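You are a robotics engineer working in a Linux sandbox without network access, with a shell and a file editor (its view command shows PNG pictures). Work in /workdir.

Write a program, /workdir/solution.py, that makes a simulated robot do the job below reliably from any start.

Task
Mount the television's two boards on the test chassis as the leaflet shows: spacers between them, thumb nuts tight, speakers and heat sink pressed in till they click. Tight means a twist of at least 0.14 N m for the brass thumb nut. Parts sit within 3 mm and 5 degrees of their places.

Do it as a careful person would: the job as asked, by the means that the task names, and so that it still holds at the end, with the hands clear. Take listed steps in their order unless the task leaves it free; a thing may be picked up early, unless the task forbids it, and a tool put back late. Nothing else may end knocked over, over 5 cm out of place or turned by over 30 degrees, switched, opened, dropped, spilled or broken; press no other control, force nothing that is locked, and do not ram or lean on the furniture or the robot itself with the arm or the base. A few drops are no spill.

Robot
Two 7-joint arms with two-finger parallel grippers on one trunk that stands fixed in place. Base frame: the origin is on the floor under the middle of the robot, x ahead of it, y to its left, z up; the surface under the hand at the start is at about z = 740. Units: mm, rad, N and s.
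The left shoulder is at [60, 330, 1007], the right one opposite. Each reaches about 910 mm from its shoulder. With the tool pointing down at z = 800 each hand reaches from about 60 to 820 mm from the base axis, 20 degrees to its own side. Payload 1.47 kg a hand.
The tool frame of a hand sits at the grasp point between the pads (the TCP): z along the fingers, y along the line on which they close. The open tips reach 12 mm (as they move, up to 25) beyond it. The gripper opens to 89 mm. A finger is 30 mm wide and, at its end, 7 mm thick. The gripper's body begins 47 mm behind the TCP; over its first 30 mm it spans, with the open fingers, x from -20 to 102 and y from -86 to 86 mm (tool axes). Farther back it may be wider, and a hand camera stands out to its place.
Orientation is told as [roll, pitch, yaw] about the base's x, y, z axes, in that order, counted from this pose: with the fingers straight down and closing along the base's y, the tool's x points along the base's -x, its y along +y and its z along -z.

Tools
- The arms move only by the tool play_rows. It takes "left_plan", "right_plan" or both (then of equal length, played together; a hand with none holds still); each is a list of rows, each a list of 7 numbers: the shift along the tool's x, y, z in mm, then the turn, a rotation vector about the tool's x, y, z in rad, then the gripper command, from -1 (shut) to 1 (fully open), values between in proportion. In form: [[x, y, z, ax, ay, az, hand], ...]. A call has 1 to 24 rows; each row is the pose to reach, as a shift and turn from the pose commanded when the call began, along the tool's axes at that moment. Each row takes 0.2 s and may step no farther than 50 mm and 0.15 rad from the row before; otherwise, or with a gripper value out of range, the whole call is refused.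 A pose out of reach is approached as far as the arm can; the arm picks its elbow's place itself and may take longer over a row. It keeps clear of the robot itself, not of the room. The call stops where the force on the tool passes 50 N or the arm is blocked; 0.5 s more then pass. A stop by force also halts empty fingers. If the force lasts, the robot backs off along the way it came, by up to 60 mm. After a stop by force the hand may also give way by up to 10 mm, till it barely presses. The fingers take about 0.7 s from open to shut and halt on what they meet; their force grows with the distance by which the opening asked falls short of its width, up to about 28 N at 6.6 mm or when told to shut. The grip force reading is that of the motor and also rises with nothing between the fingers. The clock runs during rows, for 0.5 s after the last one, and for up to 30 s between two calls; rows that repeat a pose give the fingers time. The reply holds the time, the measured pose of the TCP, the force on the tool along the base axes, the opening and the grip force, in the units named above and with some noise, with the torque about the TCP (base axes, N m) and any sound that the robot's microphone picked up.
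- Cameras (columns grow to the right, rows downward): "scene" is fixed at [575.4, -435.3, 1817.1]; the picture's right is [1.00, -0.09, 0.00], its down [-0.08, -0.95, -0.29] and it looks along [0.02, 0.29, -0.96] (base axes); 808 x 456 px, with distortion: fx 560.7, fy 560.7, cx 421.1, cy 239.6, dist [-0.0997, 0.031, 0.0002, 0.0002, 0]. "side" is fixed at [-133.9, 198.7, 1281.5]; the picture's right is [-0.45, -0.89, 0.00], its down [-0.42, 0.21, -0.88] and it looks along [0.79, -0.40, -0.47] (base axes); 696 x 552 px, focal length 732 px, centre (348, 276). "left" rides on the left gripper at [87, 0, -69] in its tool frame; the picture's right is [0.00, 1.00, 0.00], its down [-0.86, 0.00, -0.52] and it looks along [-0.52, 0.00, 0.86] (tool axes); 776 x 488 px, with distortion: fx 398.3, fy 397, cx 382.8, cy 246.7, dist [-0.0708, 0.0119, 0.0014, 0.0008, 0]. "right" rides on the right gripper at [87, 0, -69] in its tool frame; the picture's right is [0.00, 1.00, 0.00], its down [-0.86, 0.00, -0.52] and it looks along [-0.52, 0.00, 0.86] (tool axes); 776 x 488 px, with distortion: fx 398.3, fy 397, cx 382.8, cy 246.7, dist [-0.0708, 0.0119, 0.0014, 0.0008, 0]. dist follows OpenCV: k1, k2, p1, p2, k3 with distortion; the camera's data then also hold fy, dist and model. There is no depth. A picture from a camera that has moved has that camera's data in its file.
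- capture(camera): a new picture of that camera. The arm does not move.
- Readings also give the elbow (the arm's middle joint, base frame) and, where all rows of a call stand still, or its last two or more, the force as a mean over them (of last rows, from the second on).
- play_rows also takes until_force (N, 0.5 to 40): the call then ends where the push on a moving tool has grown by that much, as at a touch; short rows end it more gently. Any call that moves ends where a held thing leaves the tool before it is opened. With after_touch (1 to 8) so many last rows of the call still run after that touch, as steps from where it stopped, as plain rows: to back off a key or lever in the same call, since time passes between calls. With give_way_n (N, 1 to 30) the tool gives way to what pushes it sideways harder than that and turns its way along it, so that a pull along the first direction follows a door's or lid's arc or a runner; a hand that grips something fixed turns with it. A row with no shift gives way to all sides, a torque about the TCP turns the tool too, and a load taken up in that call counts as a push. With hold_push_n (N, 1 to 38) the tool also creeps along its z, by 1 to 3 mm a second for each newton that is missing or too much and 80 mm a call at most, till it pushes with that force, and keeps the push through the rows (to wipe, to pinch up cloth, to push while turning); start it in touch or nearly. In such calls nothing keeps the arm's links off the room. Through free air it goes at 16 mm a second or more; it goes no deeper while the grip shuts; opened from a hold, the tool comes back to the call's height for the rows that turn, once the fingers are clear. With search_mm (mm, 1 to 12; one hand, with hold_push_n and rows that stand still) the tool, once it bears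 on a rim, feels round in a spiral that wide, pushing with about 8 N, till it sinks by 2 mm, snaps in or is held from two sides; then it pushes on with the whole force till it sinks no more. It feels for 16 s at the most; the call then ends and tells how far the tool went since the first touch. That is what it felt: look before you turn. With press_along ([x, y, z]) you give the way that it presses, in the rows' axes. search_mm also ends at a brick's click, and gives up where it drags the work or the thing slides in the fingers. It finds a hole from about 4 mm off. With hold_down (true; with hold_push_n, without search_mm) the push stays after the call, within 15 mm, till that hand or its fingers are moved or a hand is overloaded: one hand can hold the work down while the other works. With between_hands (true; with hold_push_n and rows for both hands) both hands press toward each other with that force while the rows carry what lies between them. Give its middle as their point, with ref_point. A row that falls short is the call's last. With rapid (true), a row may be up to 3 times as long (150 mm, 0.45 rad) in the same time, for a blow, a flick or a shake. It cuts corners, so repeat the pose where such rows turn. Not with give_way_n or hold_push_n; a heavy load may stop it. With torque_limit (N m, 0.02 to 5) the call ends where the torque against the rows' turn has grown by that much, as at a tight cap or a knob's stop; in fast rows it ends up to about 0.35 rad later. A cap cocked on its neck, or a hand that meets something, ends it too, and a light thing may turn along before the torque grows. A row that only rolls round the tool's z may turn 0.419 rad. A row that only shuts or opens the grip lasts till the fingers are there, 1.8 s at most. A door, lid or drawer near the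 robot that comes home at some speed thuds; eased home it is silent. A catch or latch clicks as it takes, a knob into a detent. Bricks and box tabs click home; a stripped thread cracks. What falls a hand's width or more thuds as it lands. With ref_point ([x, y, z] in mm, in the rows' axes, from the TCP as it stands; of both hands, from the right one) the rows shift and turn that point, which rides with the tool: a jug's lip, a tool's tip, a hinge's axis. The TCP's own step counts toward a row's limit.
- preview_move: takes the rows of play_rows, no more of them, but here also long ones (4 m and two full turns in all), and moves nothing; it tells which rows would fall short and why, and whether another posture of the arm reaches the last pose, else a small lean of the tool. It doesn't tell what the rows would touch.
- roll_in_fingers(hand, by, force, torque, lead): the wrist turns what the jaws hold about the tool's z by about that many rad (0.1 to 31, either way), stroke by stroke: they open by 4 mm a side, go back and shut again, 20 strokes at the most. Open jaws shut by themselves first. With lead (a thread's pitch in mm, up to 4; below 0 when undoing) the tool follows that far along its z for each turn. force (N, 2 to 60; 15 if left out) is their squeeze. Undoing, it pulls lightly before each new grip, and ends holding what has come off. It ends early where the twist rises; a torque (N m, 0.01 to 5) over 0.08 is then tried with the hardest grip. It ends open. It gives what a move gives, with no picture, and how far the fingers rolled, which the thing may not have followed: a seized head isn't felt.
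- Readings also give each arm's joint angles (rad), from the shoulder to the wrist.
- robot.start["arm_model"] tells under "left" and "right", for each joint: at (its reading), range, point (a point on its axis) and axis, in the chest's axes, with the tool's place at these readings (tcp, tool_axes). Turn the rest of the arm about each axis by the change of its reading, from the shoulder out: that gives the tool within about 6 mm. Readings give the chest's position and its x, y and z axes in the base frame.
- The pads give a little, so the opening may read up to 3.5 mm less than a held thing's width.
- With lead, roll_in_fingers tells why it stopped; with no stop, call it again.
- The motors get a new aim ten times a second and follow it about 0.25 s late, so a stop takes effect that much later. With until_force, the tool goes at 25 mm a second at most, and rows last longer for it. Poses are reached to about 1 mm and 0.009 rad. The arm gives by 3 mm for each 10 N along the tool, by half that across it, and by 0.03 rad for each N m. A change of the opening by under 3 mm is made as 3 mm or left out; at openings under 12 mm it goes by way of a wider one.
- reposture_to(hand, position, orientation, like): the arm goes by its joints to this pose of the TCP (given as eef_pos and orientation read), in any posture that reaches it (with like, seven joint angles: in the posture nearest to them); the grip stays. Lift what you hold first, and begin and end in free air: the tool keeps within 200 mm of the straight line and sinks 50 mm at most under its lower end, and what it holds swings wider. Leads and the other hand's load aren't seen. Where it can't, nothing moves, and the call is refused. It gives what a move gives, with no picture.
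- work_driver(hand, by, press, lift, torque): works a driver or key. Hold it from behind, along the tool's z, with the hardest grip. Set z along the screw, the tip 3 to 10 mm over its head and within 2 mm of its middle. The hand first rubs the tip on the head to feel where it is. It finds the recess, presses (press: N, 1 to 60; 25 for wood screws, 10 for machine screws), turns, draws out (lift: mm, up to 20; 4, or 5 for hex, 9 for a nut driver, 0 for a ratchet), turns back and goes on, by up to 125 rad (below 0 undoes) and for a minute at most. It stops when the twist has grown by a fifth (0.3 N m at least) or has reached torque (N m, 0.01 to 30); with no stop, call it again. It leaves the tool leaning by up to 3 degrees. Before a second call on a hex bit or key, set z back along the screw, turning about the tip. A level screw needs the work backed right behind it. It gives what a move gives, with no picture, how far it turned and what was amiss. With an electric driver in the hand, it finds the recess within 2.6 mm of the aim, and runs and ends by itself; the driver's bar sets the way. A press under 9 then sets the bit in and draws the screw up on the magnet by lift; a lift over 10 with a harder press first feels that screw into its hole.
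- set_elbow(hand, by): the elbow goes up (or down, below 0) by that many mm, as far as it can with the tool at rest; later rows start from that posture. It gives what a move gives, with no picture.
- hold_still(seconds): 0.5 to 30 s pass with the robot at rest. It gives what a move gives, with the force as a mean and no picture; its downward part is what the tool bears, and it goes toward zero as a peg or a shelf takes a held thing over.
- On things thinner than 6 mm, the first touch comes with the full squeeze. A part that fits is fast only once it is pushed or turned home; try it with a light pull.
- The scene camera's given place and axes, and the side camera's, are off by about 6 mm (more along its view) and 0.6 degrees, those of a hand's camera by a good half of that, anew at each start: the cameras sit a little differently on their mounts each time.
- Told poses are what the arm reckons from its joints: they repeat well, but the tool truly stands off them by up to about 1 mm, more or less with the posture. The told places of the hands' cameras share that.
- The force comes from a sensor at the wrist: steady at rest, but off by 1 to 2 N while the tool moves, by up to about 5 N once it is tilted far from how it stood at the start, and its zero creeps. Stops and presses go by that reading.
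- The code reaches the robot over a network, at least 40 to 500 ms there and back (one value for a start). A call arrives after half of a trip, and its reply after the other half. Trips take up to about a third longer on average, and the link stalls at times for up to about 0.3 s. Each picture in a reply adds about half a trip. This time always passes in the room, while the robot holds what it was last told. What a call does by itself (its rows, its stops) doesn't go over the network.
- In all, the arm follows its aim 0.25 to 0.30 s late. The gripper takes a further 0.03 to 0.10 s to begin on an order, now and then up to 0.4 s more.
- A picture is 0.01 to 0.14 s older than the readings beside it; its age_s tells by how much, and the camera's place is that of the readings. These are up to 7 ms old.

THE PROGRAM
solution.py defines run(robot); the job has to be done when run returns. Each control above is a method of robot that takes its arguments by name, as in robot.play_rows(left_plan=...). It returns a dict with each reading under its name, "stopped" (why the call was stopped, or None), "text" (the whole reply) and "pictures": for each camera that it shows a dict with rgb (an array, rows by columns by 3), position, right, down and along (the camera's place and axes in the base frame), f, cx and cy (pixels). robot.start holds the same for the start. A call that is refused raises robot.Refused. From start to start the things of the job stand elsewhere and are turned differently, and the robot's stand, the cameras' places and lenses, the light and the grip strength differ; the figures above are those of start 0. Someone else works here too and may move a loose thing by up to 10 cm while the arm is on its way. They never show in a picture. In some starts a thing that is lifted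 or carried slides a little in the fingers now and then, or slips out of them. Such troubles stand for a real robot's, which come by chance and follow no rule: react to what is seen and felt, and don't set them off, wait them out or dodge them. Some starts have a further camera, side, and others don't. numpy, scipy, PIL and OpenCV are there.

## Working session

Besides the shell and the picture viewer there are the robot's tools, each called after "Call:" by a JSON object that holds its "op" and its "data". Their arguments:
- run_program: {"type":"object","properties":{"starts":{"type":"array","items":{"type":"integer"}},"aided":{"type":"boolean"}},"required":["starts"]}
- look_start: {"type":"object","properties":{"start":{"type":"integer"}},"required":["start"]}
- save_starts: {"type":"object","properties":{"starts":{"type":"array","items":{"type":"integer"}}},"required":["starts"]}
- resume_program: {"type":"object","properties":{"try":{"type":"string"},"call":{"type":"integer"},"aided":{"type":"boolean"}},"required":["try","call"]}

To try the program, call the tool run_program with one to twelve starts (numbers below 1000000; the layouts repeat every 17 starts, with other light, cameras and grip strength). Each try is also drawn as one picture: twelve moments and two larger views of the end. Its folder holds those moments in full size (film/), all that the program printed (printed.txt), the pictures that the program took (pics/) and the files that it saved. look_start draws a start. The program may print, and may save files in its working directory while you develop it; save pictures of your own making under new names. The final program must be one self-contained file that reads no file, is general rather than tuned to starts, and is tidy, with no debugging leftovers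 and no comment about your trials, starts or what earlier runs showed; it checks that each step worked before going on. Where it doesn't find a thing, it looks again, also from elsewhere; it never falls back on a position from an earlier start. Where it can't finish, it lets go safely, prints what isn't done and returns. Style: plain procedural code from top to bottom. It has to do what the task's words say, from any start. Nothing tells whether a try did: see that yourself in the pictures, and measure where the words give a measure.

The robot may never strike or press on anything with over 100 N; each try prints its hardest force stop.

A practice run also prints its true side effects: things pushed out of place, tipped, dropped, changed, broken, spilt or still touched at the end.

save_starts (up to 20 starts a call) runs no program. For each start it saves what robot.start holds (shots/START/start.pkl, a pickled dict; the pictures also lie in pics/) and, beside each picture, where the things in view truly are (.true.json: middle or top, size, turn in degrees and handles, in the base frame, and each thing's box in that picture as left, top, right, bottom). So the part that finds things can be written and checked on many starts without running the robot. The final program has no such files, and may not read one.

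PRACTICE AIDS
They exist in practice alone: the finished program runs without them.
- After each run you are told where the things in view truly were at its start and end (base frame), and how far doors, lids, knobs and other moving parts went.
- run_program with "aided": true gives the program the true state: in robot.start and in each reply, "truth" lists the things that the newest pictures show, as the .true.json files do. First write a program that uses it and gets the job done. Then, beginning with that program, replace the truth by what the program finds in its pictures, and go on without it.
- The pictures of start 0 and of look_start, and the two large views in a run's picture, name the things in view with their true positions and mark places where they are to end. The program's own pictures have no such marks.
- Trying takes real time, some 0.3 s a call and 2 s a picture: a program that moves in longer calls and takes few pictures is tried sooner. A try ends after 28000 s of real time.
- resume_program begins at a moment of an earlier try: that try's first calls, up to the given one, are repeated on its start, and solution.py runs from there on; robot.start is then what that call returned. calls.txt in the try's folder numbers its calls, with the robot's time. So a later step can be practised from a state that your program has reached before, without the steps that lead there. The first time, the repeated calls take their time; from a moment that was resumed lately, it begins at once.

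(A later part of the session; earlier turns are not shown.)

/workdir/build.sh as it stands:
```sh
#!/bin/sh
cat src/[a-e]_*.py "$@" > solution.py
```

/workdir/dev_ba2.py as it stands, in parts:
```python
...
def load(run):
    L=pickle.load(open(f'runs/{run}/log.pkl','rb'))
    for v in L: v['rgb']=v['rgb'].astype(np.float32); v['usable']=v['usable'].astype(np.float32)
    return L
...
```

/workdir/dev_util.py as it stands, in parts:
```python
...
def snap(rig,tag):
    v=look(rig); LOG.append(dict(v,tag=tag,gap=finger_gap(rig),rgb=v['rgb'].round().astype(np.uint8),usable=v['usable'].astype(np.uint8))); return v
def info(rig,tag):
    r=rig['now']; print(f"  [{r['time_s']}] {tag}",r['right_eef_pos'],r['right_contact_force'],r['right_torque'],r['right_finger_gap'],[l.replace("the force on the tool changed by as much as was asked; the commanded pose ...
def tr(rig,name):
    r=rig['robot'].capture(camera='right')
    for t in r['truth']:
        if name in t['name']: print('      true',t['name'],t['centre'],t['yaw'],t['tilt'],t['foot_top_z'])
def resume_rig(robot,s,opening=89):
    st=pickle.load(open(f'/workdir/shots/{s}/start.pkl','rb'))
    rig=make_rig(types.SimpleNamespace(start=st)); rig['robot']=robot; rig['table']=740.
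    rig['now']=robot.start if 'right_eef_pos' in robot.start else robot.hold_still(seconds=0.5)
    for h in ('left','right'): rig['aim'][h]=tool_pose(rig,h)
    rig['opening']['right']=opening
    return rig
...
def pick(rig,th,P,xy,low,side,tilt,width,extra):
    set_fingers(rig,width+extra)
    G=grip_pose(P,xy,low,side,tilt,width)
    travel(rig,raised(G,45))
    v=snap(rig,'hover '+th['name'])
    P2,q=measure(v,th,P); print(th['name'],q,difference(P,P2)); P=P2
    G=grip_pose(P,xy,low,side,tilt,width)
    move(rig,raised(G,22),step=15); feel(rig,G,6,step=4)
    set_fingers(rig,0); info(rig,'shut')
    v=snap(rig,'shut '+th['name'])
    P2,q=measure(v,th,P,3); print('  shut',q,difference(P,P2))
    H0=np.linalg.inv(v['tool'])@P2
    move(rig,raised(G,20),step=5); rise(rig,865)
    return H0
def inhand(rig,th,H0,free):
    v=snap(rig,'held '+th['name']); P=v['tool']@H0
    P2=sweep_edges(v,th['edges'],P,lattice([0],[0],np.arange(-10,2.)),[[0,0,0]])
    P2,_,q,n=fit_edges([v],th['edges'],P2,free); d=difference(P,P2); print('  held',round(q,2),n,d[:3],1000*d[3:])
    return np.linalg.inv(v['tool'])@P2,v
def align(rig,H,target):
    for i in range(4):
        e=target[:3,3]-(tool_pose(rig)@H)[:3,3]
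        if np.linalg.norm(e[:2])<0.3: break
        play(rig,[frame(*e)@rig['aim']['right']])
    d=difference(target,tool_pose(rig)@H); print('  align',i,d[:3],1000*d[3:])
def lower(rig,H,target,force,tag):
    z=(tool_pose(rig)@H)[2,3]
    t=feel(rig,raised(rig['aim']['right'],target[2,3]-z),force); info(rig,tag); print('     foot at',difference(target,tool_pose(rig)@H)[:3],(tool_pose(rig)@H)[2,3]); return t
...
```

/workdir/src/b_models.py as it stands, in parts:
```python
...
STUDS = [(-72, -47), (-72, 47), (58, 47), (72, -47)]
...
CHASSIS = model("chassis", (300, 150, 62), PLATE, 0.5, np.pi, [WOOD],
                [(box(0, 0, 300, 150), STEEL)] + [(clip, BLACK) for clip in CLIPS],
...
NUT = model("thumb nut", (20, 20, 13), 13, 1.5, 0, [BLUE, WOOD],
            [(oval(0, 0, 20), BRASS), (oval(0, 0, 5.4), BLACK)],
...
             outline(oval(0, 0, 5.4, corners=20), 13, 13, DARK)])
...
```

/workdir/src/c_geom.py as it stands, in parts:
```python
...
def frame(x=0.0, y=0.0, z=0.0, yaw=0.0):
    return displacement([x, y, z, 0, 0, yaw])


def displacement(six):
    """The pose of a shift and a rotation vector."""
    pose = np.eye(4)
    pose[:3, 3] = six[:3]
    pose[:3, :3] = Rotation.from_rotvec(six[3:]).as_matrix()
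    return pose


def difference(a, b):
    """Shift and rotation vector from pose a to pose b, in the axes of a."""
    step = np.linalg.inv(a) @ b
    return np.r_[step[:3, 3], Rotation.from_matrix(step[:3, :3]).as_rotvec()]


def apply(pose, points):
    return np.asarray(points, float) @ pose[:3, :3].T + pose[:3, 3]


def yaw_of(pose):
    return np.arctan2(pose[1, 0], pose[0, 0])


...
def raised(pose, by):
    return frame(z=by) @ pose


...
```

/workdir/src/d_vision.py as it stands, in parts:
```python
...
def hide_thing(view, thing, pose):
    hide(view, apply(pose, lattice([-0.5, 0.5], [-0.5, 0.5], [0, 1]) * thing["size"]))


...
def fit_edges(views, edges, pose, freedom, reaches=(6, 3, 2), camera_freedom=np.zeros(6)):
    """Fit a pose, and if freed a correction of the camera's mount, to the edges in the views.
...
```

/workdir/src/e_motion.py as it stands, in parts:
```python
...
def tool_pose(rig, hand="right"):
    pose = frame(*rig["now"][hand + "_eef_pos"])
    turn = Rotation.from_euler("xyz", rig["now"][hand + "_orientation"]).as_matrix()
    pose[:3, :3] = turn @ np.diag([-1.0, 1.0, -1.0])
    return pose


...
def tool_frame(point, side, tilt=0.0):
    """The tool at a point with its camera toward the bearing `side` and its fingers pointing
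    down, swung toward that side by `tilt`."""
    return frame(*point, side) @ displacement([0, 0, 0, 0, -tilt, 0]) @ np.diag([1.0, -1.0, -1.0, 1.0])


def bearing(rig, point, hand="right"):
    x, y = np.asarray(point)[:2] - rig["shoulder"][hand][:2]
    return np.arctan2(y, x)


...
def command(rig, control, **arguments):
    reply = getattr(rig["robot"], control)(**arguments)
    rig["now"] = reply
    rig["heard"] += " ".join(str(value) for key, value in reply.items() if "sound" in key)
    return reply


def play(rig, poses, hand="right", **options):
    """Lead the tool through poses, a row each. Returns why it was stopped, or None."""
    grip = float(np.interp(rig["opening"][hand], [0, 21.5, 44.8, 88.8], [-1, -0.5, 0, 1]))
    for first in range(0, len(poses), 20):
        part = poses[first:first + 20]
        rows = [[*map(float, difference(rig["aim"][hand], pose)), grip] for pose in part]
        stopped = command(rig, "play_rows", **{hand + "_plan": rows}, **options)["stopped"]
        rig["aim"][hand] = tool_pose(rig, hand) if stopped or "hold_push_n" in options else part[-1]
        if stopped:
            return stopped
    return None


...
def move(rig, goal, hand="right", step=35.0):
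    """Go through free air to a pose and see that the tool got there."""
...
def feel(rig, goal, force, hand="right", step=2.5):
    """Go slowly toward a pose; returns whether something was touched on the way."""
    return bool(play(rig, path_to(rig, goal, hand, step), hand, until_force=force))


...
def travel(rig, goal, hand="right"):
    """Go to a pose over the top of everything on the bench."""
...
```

```bash
cd /workdir
python3 - <<'EOF'
s=open('src/e_motion.py').read()
s=s.replace("""        rig["aim"][hand] = tool_pose(rig, hand) if stopped or "hold_push_n" in options else part[-1]
""","""        trust = 1.0 if stopped else 0.5
        rig["aim"][hand] = part[-1] @ displacement(trust * difference(part[-1], tool_pose(rig, hand)))
""")
s=s.replace("""    rig["heard"] += " ".join(str(value) for key, value in reply.items() if "sound" in key)
""","""    rig["heard"] += str(reply.get("heard", ""))
""")
open('src/e_motion.py','w').write(s)
s=open('dev_util.py').read()
a=s.index('def align'); b=s.index('def lower')
s=s[:a]+'''def align(rig,H,target):
    goal=frame(*(target[:3,3]-(rig['aim']['right']@H)[:3,3]))@rig['aim']['right']
    for i in range(4):
        play(rig,[goal])
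        e=target[:3,3]-(tool_pose(rig)@H)[:3,3]
        if np.linalg.norm(e[:2])<0.4: break
    d=difference(target,tool_pose(rig)@H); print('  align',i,d[:3],1000*d[3:])
'''+s[b:]
s=s.replace("move(rig,raised(G,22),step=15); feel(rig,G,6,step=4)","move(rig,raised(G,22),step=15); play(rig,[raised(G,22)]); feel(rig,G,6,step=4)")
open('dev_util.py','w').write(s)
EOF
cat > dev_p.py <<'EOF'
def run_(robot):
    rig=resume_rig(robot,12,28)
    C,corr=pickle.load(open('/workdir/v/cal12.pkl','rb')); rig['correction']=corr
    u=yaw_of(C); stud=STUDS[0]
    H=pick(rig,NUT,frame(409,78,748,u+np.pi/2),(0,0),4,0,0,20,12); print(H[:3,3])
    S=C@frame(*stud,62); side=bearing(rig,S[:3,3])+2.1
    travel(rig,tool_frame(apply(S,[0,0,12+28]),side)); H,v=inhand(rig,NUT,H,[.5,.5,2,0,0,0]); print(H[:3,3])
    hide_thing(v,NUT,v['tool']@H)
    C2,_,q,n=fit_edges([v],CHASSIS['edges'],C,[2,2,1,.002,.002,.005]); print('chassis',difference(C,C2),q,n)
    S=C2@frame(*stud,62)
    align(rig,H,raised(S,2)); snap(rig,'above')
    t=feel(rig,raised(rig['aim']['right'],-12),4,step=1.0); info(rig,'touch'); print(difference(S,tool_pose(rig)@H)[:3],(np.linalg.inv(S)@tool_pose(rig))[:3,3]); tr(rig,'nut')
    print(rig['now']['text'])
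    A=raised(rig['aim']['right'],-1.3); play(rig,[A]*3); info(rig,'preload')
    pivot=frame(*H[:3,3]*[1,0,0])
    for k in range(5):
        play(rig,[A@pivot@frame(yaw=0.14*(6*k+i+1))@np.linalg.inv(pivot) for i in range(6)]); info(rig,f'turn {k}'); print('    ',[l for l in rig['now']['text'].split('\n') if 'joint' in l and 'right' in l])
    tr(rig,'nut'); snap(rig,'turned')
    A=rig['aim']['right']; t=feel(rig,raised(A,4),5,step=.5); info(rig,'pull')
    if not t: return
    for by in (6.28,6.28,12.56):
        r=command(rig,'roll_in_fingers',hand='right',by=by,force=15,torque=0.2,lead=1.0); info(rig,'roll'); print(r['right_orientation'],r['right_joint angles']); tr(rig,'nut'); snap(rig,'rolled')
EOF
sed -i "s/if name in t\['name'\]: print/if name in t['name'] and t['centre'][2]>757: print/" dev_util.py; ./build.sh dev_util.py dev_p.py
```

```text
(no output)
```

Call:
{"op": "resume_program", "data": {"try": "010_start12", "call": 10, "aided": true}}

```text
start 12: the program crashed; ended at 32 s after 11 calls; force stops 0; side effects: none; picture: runs/015_start12/film.png
truly, at the start (base frame, mm): steel test chassis middle [482.0, -163.0, 771.0], turned -90.0 degrees; orange television supply board middle [362.0, -495.0, 771.0], turned -91.0 degrees; green television signal board middle [508.0, -497.0, 770.0], turned -91.0 degrees; white nylon spacer middle [460.0, 123.0, 761.0], turned -91.0 degrees; white nylon spacer middle [458.0, 31.0, 761.0], turned -91.0 degrees; white nylon spacer middle [410.0, 124.0, 761.0], turned -91.0 degrees; white nylon spacer middle [408.0, 32.0, 761.0], turned -91.0 degrees; brass thumb nut middle [409.0, 78.0, 754.0], turned -91.0 degrees; brass thumb nut middle [357.0, 125.0, 754.0], turned -91.0 degrees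; brass thumb nut middle [356.0, 79.0, 754.0], turned -91.0 degrees; brass thumb nut middle [374.0, 15.0, 754.0], turned -70.0 degrees; finned heat sink middle [459.0, 77.0, 756.0], turned -91.0 degrees; black oblong speaker middle [542.0, 110.0, 759.0], turned -91.0 degrees; black oblong speaker middle [540.0, 40.0, 759.0], turned -91.0 degrees; pegged parts board middle [459.0, 77.0, 748.0], turned -91.0 degrees; white spinner cap middle [595.0, -264.0, 1378.0], turned -90.0 degrees
truly, at the end (base frame, mm): steel test chassis middle [482.0, -163.0, 771.0], turned -90.0 degrees; orange television supply board middle [362.0, -495.0, 771.0], turned -91.0 degrees; green television signal board middle [508.0, -497.0, 770.0], turned -91.0 degrees; white nylon spacer middle [460.0, 123.0, 761.0], turned -91.0 degrees; white nylon spacer middle [458.0, 31.0, 761.0], turned -91.0 degrees; white nylon spacer middle [410.0, 124.0, 761.0], turned -91.0 degrees; white nylon spacer middle [408.0, 32.0, 761.0], turned -91.0 degrees; brass thumb nut middle [408.0, 69.0, 754.0], turned -92.0 degrees; brass thumb nut middle [357.0, 125.0, 754.0], turned -91.0 degrees; brass thumb nut middle [356.0, 79.0, 754.0], turned -91.0 degrees; brass thumb nut middle [374.0, 15.0, 754.0], turned -70.0 degrees; finned heat sink middle [459.0, 77.0, 756.0], turned -91.0 degrees; black oblong speaker middle [542.0, 110.0, 759.0], turned -91.0 degrees; black oblong speaker middle [540.0, 40.0, 759.0], turned -91.0 degrees; pegged parts board middle [459.0, 77.0, 748.0], turned -91.0 degrees; red t-shirt middle [741.0, 89.0, 772.0], its own corners (two of the hem, then the upper outer ends) [[737.0, 168.0, 741.0], [745.0, 96.0, 741.0], [643.0, 40.0, 741.0], [818.0, 144.0, 741.0]], the middle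 of its top edge [719.0, 6.0, 745.0], 20% lying open
thumb nut 1.0 [-0.87 -0.38  0.    0.    0.    0.  ]
  [28.5] shut [408.4, 78.2, 776.8] [0.1, -0.2, -0.1] [0.02, 0.02, 0.01] 19.5 [] []
  shut 1.0 [0.04 0.29 0.   0.   0.   0.  ]
Traceback (most recent call last):
  File "solution.py", line 555, in run
    try: run_(robot)
         ~~~~^^^^^^^
  File "solution.py", line 561, in run_
    H=pick(rig,NUT,frame(409,78,748,u+np.pi/2),(0,0),4,0,0,20,12); print(H[:3,3])
  File "solution.py", line 537, in pick
    move(rig,raised(G,20),step=5); rise(rig,865)
                                   ~~~~^^^^^^^^^
  File "solution.py", line 475, in rise
    move(rig, raised(aim, height - aim[2, 3]), hand, step=20)
    ~~~~^^^^^^^^^^^^^^^^^^^^^^^^^^^^^^^^^^^^^^^^^^^^^^^^^^^^^
  File "solution.py", line 461, in move
    raise Trouble(f"the {hand} arm was stopped on its way: {stopped}")
<run_path>.Trouble: the right arm was stopped on its way: stopped in row 4 (right hand): the held thing left the tool; the commanded pose is now the measured one
```

```bash
cd /workdir && grep -v '^left' runs/015_start12/printed.txt | cut -c1-330
```

```text
thumb nut 1.0 [-0.87 -0.38  0.    0.    0.    0.  ]
  [28.5] shut [408.4, 78.2, 776.8] [0.1, -0.2, -0.1] [0.02, 0.02, 0.01] 19.5 [] []
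  shut 1.0 [0.04 0.29 0.   0.   0.   0.  ]
Traceback (most recent call last):
  File "solution.py", line 555, in run
    try: run_(robot)
         ~~~~^^^^^^^
  File "solution.py", line 561, in run_
    H=pick(rig,NUT,frame(409,78,748,u+np.pi/2),(0,0),4,0,0,20,12); print(H[:3,3])
  File "solution.py", line 537, in pick
    move(rig,raised(G,20),step=5); rise(rig,865)
                                   ~~~~^^^^^^^^^
  File "solution.py", line 475, in rise
    move(rig, raised(aim, height - aim[2, 3]), hand, step=20)
    ~~~~^^^^^^^^^^^^^^^^^^^^^^^^^^^^^^^^^^^^^^^^^^^^^^^^^^^^^
  File "solution.py", line 461, in move
    raise Trouble(f"the {hand} arm was stopped on its way: {stopped}")
<run_path>.Trouble: the right arm was stopped on its way: stopped in row 4 (right hand): the held thing left the tool; the commanded pose is now the measured one
```

```bash
cd /workdir
python3 - <<'EOF'
s=open('dev_p.py').read()
s=s.replace("""    H=pick(rig,NUT,frame(409,78,748,u+np.pi/2),(0,0),4,0,0,20,12); print(H[:3,3])
    S=C@frame(*stud,62); side=bearing(rig,S[:3,3])+2.1
    travel(rig,tool_frame(apply(S,[0,0,12+28]),side)); H,v""","""    for xy in ((409,78),(356,79),(357,125)):
        try:
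            H=pick(rig,NUT,frame(*xy,748,u+np.pi/2),(0,0),4,0,0,20,12); print(H[:3,3])
            S=C@frame(*stud,62); side=bearing(rig,S[:3,3])+2.1
            travel(rig,tool_frame(apply(S,[0,0,12+28]),side)); break
        except Trouble as e: print(e); info(rig,'lost')
    H,v""")
open('dev_p.py','w').write(s)
EOF
./build.sh dev_util.py dev_p.py
```

```text
(no output)
```

Call:
{"op": "resume_program", "data": {"try": "010_start12", "call": 10, "aided": true}}

```text
start 12: the program ran to its end; ended at 57 s after 28 calls; force stops 0; side effects: tv nut0 is still touched; picture: runs/016_start12/film.png
truly, at the start (base frame, mm): steel test chassis middle [482.0, -163.0, 771.0], turned -90.0 degrees; orange television supply board middle [362.0, -495.0, 771.0], turned -91.0 degrees; green television signal board middle [508.0, -497.0, 770.0], turned -91.0 degrees; white nylon spacer middle [460.0, 123.0, 761.0], turned -91.0 degrees; white nylon spacer middle [458.0, 31.0, 761.0], turned -91.0 degrees; white nylon spacer middle [410.0, 124.0, 761.0], turned -91.0 degrees; white nylon spacer middle [408.0, 32.0, 761.0], turned -91.0 degrees; brass thumb nut middle [409.0, 78.0, 754.0], turned -91.0 degrees; brass thumb nut middle [357.0, 125.0, 754.0], turned -91.0 degrees; brass thumb nut middle [356.0, 79.0, 754.0], turned -91.0 degrees; brass thumb nut middle [374.0, 15.0, 754.0], turned -70.0 degrees; finned heat sink middle [459.0, 77.0, 756.0], turned -91.0 degrees; black oblong speaker middle [542.0, 110.0, 759.0], turned -91.0 degrees; black oblong speaker middle [540.0, 40.0, 759.0], turned -91.0 degrees; pegged parts board middle [459.0, 77.0, 748.0], turned -91.0 degrees; white spinner cap middle [595.0, -264.0, 1378.0],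 turned -90.0 degrees
truly, at the end (base frame, mm): steel test chassis middle [482.0, -163.0, 771.0], turned -90.0 degrees; orange television supply board middle [362.0, -495.0, 771.0], turned -91.0 degrees; green television signal board middle [508.0, -497.0, 770.0], turned -91.0 degrees; white nylon spacer middle [460.0, 123.0, 761.0], turned -91.0 degrees; white nylon spacer middle [458.0, 31.0, 761.0], turned -91.0 degrees; white nylon spacer middle [410.0, 124.0, 761.0], turned -91.0 degrees; white nylon spacer middle [408.0, 32.0, 761.0], turned -91.0 degrees; brass thumb nut middle [433.0, -95.0, 809.0], turned -180.0 degrees; brass thumb nut middle [357.0, 125.0, 754.0], turned -91.0 degrees; brass thumb nut middle [356.0, 79.0, 754.0], turned -91.0 degrees; brass thumb nut middle [374.0, 15.0, 754.0], turned -70.0 degrees; finned heat sink middle [459.0, 77.0, 756.0], turned -91.0 degrees; black oblong speaker middle [542.0, 110.0, 759.0], turned -91.0 degrees; black oblong speaker middle [540.0, 40.0, 759.0], turned -91.0 degrees; pegged parts board middle [459.0, 77.0, 748.0], turned -91.0 degrees; television leaflet middle [737.0, -287.0, 873.0], turned -87.0 degrees
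5 ['stopped in row 7 (right hand): TOUCH'] []
[ 0.01  0.04 -1.73] [-0.16 -2.65 29.03]
      true brass thumb nut [431.0, -90.0, 809.0] 61.0 1 [802.0, 815.0]
time_s: 43.1
left_eef_pos: [250.3, 399.5, 1099.6]
left_orientation: [0.0, 0.0, 0.0]
left_contact_force: [0.1, 0.0, -0.1]
left_torque: [0.01, 0.01, 0.0]
left_finger_gap: 88.8
left_gripper_force: 0.1
left_joint angles: [0.806, -1.19, -0.463, 2.32, -0.459, 1.934, -2.691]
left_elbow: [-98.8, 530.1, 1159.9]
right_eef_pos: [430.7, -90.3, 831.7]
right_orientation: [0.003, 0.0, -0.475]
right_contact_force: [-0.4, -0.4, 0.5]
right_torque: [0.02, -0.02, 0.0]
right_finger_gap: 19.5
right_gripper_force: 28.1
right_joint angles: [0.815, 0.12, -0.241, 2.332, 0.047, 0.691, -2.128]
right_elbow: [128.0, -276.1, 1291.8]
right joints allow a turn about the tool's z of: [5.236, -0.873]
chest position: [0.0, -0.1, 1006.8]
chest axes: [[1.0, 0.0, 0.0], [0.0, 1.0, 0.0], [0.0, 0.0, 1.0]]
stopped in row 7 (right hand): the force on the tool changed by as much as was asked; the commanded pose now lies on the row's line, as far along as the tool got
  [44.7] preload [430.9, -90.1, 831.7] [0.0, -0.1, 2.6] [-0.01, 0.0, 0.0] 19.5 [] []
  [46.6] turn 0 [432.2, -88.5, 831.1] [-0.4, -0.7, 5.2] [-0.02, 0.0, 0.01] 19.5 [] []
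     ['right_joint angles: [0.853, 0.129, -0.278, 2.321, 0.051, 0.696, -1.293]', "right joints allow a turn about the tool's z of: [5.061, -1.745]"]
  [48.5] turn 1 [433.9, -89.0, 831.3] [0.8, 0.1, 4.3] [0.01, -0.02, 0.01] 19.5 [] []
     ['right_joint angles: [0.892, 0.133, -0.319, 2.318, 0.065, 0.695, -0.461]', "right joints allow a turn about the tool's z of: [4.189, -2.618]"]
  [50.4] turn 2 [435.8, -90.9, 831.4] [0.1, -0.5, 6.2] [-0.04, 0.01, 0.01] 19.5 [] []
     ['right_joint angles: [0.932, 0.136, -0.368, 2.318, 0.087, 0.695, 0.356]', "right joints allow a turn about the tool's z of: [2.793, -3.491]"]
  [52.3] turn 3 [434.8, -92.6, 831.3] [0.3, -0.7, 6.0] [0.0, 0.02, 0.01] 19.5 [] []
     ['right_joint angles: [1.073, 0.143, -0.511, 2.318, 0.113, 0.702, 1.173]', "right joints allow a turn about the tool's z of: [1.92, -4.189]"]
  [54.2] turn 4 [433.3, -93.1, 831.3] [0.4, 0.0, 7.3] [0.02, -0.03, 0.01] 19.5 [] []
     ['right_joint angles: [1.127, 0.143, -0.565, 2.327, 0.127, 0.698, 2.0]', "right joints allow a turn about the tool's z of: [1.047, -5.061]"]
      true brass thumb nut [434.0, -93.0, 809.0] -180.0 1 [802.0, 815.0]
  [57.1] pull [432.2, -94.6, 831.6] [0.1, -0.2, 0.4] [0.02, 0.01, 0.01] 19.5 [] []
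```

```bash
cd /workdir && grep -v '^left' runs/016_start12/printed.txt | cut -c1-330
```

```text
thumb nut 0.9880952380952381 [-0.89 -0.35  0.    0.    0.    0.  ]
  [28.5] shut [407.6, 77.8, 777.0] [0.0, 0.0, 0.1] [0.0, 0.0, 0.01] 19.5 [] []
  shut 1.0 [ 0.16 -0.03  0.    0.    0.    0.  ]
[-0.55  0.91 28.82]
  held 1.0 58 [-1.82  0.01 -1.96] [ 0. -0.  0.]
[-2.37  0.89 30.77]
chassis [-0.76  0.02  0.64 -0.   -0.    0.  ] 0.8956043956043956 326
  align 0 [-0.38 -0.06 -0.43] [    3.16     8.65 -2063.76]
  [43.1] touch [430.7, -90.3, 831.7] [-0.4, -0.4, 0.5] [0.02, -0.02, 0.0] 19.5 ['stopped in row 7 (right hand): TOUCH'] []
[ 0.01  0.04 -1.73] [-0.16 -2.65 29.03]
      true brass thumb nut [431.0, -90.0, 809.0] 61.0 1 [802.0, 815.0]
time_s: 43.1
right_eef_pos: [430.7, -90.3, 831.7]
right_orientation: [0.003, 0.0, -0.475]
right_contact_force: [-0.4, -0.4, 0.5]
right_torque: [0.02, -0.02, 0.0]
right_finger_gap: 19.5
right_gripper_force: 28.1
right_joint angles: [0.815, 0.12, -0.241, 2.332, 0.047, 0.691, -2.128]
right_elbow: [128.0, -276.1, 1291.8]
right joints allow a turn about the tool's z of: [5.236, -0.873]
chest position: [0.0, -0.1, 1006.8]
chest axes: [[1.0, 0.0, 0.0], [0.0, 1.0, 0.0], [0.0, 0.0, 1.0]]
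stopped in row 7 (right hand): the force on the tool changed by as much as was asked; the commanded pose now lies on the row's line, as far along as the tool got
  [44.7] preload [430.9, -90.1, 831.7] [0.0, -0.1, 2.6] [-0.01, 0.0, 0.0] 19.5 [] []
  [46.6] turn 0 [432.2, -88.5, 831.1] [-0.4, -0.7, 5.2] [-0.02, 0.0, 0.01] 19.5 [] []
     ['right_joint angles: [0.853, 0.129, -0.278, 2.321, 0.051, 0.696, -1.293]', "right joints allow a turn about the tool's z of: [5.061, -1.745]"]
  [48.5] turn 1 [433.9, -89.0, 831.3] [0.8, 0.1, 4.3] [0.01, -0.02, 0.01] 19.5 [] []
     ['right_joint angles: [0.892, 0.133, -0.319, 2.318, 0.065, 0.695, -0.461]', "right joints allow a turn about the tool's z of: [4.189, -2.618]"]
  [50.4] turn 2 [435.8, -90.9, 831.4] [0.1, -0.5, 6.2] [-0.04, 0.01, 0.01] 19.5 [] []
     ['right_joint angles: [0.932, 0.136, -0.368, 2.318, 0.087, 0.695, 0.356]', "right joints allow a turn about the tool's z of: [2.793, -3.491]"]
  [52.3] turn 3 [434.8, -92.6, 831.3] [0.3, -0.7, 6.0] [0.0, 0.02, 0.01] 19.5 [] []
     ['right_joint angles: [1.073, 0.143, -0.511, 2.318, 0.113, 0.702, 1.173]', "right joints allow a turn about the tool's z of: [1.92, -4.189]"]
  [54.2] turn 4 [433.3, -93.1, 831.3] [0.4, 0.0, 7.3] [0.02, -0.03, 0.01] 19.5 [] []
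     ['right_joint angles: [1.127, 0.143, -0.565, 2.327, 0.127, 0.698, 2.0]', "right joints allow a turn about the tool's z of: [1.047, -5.061]"]
      true brass thumb nut [434.0, -93.0, 809.0] -180.0 1 [802.0, 815.0]
  [57.1] pull [432.2, -94.6, 831.6] [0.1, -0.2, 0.4] [0.02, 0.01, 0.01] 19.5 [] []
```

```bash
cd /workdir; ls; wc -l src/*.py dev_*.py
```

```text
__pycache__
build.sh
dev_ba.py
dev_ba2.py
dev_ba3.py
dev_chgeo.py
dev_geo.py
dev_layout.py
dev_mont.py
dev_p.py
dev_run1.py
dev_t1.py
dev_t2.py
dev_util.py
devlib.py
pics
runs
shots
solution.py
src
start0
v
   11 src/a_head.py
   93 src/b_models.py
   41 src/c_geom.py
  209 src/d_vision.py
  148 src/e_motion.py
   41 dev_ba.py
   40 dev_ba2.py
   61 dev_ba3.py
   37 dev_chgeo.py
   29 dev_geo.py
   16 dev_layout.py
   14 dev_mont.py
   26 dev_p.py
  100 dev_run1.py
    6 dev_t1.py
   31 dev_t2.py
   54 dev_util.py
  957 total
```

```bash
cd /workdir; cat src/a_head.py src/b_models.py src/c_geom.py
```

```text
"""Mount the television's two boards on the test chassis, in the order of the leaflet.

Lengths are in mm, angles in rad. A pose is a 4 x 4 matrix in the base frame. A thing's own
frame has its origin in the middle of its underside; on the chassis, the boards and their rest,
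x runs along the chassis and y toward the two studs that stand closer together.
"""
import cv2
import numpy as np
from scipy.optimize import least_squares
from scipy.spatial.transform import Rotation

# ---------------------------------------------------------------- what the things look like

WOOD, BLUE, BROWN = (190, 155, 110), (120, 155, 185), (105, 72, 50)
STEEL, BLACK, GREY, WHITE = (190, 190, 185), (38, 38, 38), (120, 120, 120), (232, 228, 218)
ORANGE, GREEN, BRASS, YELLOW = (205, 110, 30), (45, 125, 70), (205, 160, 55), (220, 180, 50)

# Weights of red, green and blue that make the inside of an outline brighter than the outside.
LIGHT, DARK = (0.33, 0.33, 0.33), (-0.33, -0.33, -0.33)
REDDER, BLUER, GREENER = (1, 0, 0), (0, 0, 1), (-1, 1, 0)
COOLER, WARMER = (-0.8, 0, 1), (0.8, 0, -1)
ANY = (0, 0, 0)

STUDS = [(-72, -47), (-72, 47), (58, 47), (72, -47)]
SEATS = [(-122, 0), (122, 0)]
CHIP = (4, 30)


def box(x, y, width, depth):
    return np.array([[-1, -1], [1, -1], [1, 1], [-1, 1]]) * [width / 2, depth / 2] + [x, y]


def oval(x, y, width, depth=None, corners=32):
    angles = np.arange(corners) * 2 * np.pi / corners
    return np.c_[x + width / 2 * np.cos(angles), y + (depth or width) / 2 * np.sin(angles)]


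def outline(corners, low, high, weights, step=4.0):
    """Edge points of an upright prism: rows of x, y, low z, high z, outward normal, weights."""
    rows = []
    for a, b in zip(corners, np.roll(corners, -1, axis=0)):
        length = np.linalg.norm(b - a)
        count = max(1, int(length / step))
        normal = np.array([b[1] - a[1], a[0] - b[0]]) / length
        rows += [[*(a + (b - a) * (i + 0.5) / count), low, high, *normal, *weights]
                 for i in range(count)]
    return np.array(rows)


def clip_corners(x, way):
    half = np.array([[20.5, 18.4], [20.5, 48.6], [-20.5, 48.6], [-20.5, 18.4],
                     [-18, 18.4], [-18, 46], [18, 46], [18, 18.4]])
    return half * way + [x, 0]


def model(name, size, level, scale, turn, ground, paint, edges):
    """A thing: its size, the height and pixels per mm of its drawing, the turn after which it
    looks the same (0 if it is round), what it lies on, its drawing and its edges."""
    return dict(name=name, size=np.array(size, float), level=level, scale=scale, turn=turn,
                ground=ground, paint=paint, edges=np.vstack(edges))


PLATE = 9.0
CLIPS = [clip_corners(x, way) for x, _ in SEATS for way in (1, -1)]
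PLATE_EDGE = outline(box(0, 0, 298, 148), 8.7, 8.7, COOLER, 5)
CHASSIS = model("chassis", (300, 150, 62), PLATE, 0.5, np.pi, [WOOD],
                [(box(0, 0, 300, 150), STEEL)] + [(clip, BLACK) for clip in CLIPS],
                [PLATE_EDGE] + [outline(clip, 9.4, 14.9, DARK, 3) for clip in CLIPS])

RINGS = [(oval(x, y, 14), WHITE) for x, y in STUDS] + [(oval(x, y, 6), BLACK) for x, y in STUDS]
RING_EDGES = [outline(oval(x, y, 14), 2, 2, BLUER) for x, y in STUDS]
SUPPLY = model("supply board", (170, 120, 22), 4, 0.5, 2 * np.pi, [BROWN],
               [(box(0, 0, 170, 120), ORANGE), (box(0, 0, 15, 90), WHITE),
                (box(-46, 2, 28, 26), YELLOW), (oval(46, 6, 21), GREY)] + RINGS,
               RING_EDGES + [outline(box(0, 0, 170, 120), 2, 2, WARMER, 8)])
SIGNAL = model("signal board", (170, 120, 20), 4, 0.5, 2 * np.pi, [BROWN],
               [(box(0, 0, 170, 120), GREEN), (box(0, -16, 74, 14), BLACK),
                (box(*CHIP, 30, 30), BLACK), (box(*CHIP, 14, 14), STEEL),
                (box(-78, 14, 14, 15), WHITE), (box(-78, -10, 14, 15), WHITE),
                (box(42, -45, 16, 18), STEEL)] + RINGS,
               RING_EDGES + [outline(box(0, 0, 170, 120), 2, 2, GREENER, 8)])
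REST = model("board rest", (200, 290, 20), 8, 0.5, np.pi, [WOOD],
             [(box(0, 0, 200, 290), BROWN)],
             [outline(box(0, 0, 200, 290), 0, 8, DARK, 5)])
PARTS_BOARD = model("parts board", (140, 270, 8), 8, 0.3, np.pi, [WOOD],
                    [(box(0, 0, 140, 270), BLUE)],
                    [outline(box(0, 0, 140, 270), 0, 8, COOLER, 5)])

SPEAKER = model("speaker", (34, 90, 22), 22, 1.0, np.pi, [BLUE, WOOD],
                [(box(0, 0, 34, 90), BLACK), (oval(0, 0, 29, 76), GREY)],
                [outline(oval(0, 0, 29.2, 75.5, 64), 22.9, 22.9, LIGHT),
                 outline(box(0, 0, 33.3, 89.2), 1.8, 20.5, DARK)])
SPACER = model("spacer", (13, 13, 26), 26, 2.0, 0, [BLUE, WOOD],
               [(oval(0, 0, 13), WHITE), (oval(0, 0, 6), BLACK)],
               [outline(oval(0, 0, 13.3), 26, 26, LIGHT), outline(oval(0, 0, 6, corners=20), 26, 26, DARK)])
NUT = model("thumb nut", (20, 20, 13), 13, 1.5, 0, [BLUE, WOOD],
            [(oval(0, 0, 20), BRASS), (oval(0, 0, 5.4), BLACK)],
            [outline(oval(0, 0, 20), 13, 13, ANY), outline(oval(0, 0, 20), 3, 13, ANY),
             outline(oval(0, 0, 5.4, corners=20), 13, 13, DARK)])
FINS = [box(x, 0, 1.9, 28) for x in np.linspace(-13.05, 13.05, 7)]
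HEAT_SINK = model("heat sink", (28, 28, 16), 16, 2.0, np.pi, [BLUE, WOOD],
                  [(box(0, 0, 28, 28), (70, 70, 68))] + [(fin, STEEL) for fin in FINS],
                  [outline(fin, 16, 16, REDDER, 5) for fin in FINS])

# ---------------------------------------------------------------- geometry

def frame(x=0.0, y=0.0, z=0.0, yaw=0.0):
    return displacement([x, y, z, 0, 0, yaw])


def displacement(six):
    """The pose of a shift and a rotation vector."""
    pose = np.eye(4)
    pose[:3, 3] = six[:3]
    pose[:3, :3] = Rotation.from_rotvec(six[3:]).as_matrix()
    return pose


def difference(a, b):
    """Shift and rotation vector from pose a to pose b, in the axes of a."""
    step = np.linalg.inv(a) @ b
    return np.r_[step[:3, 3], Rotation.from_matrix(step[:3, :3]).as_rotvec()]


def apply(pose, points):
    return np.asarray(points, float) @ pose[:3, :3].T + pose[:3, 3]


def yaw_of(pose):
    return np.arctan2(pose[1, 0], pose[0, 0])


def wrap(angle):
    return (angle + np.pi) % (2 * np.pi) - np.pi


def raised(pose, by):
    return frame(z=by) @ pose


def apart(a, b):
    """Level distance between two poses."""
    return np.linalg.norm(a[:2, 3] - b[:2, 3])
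```

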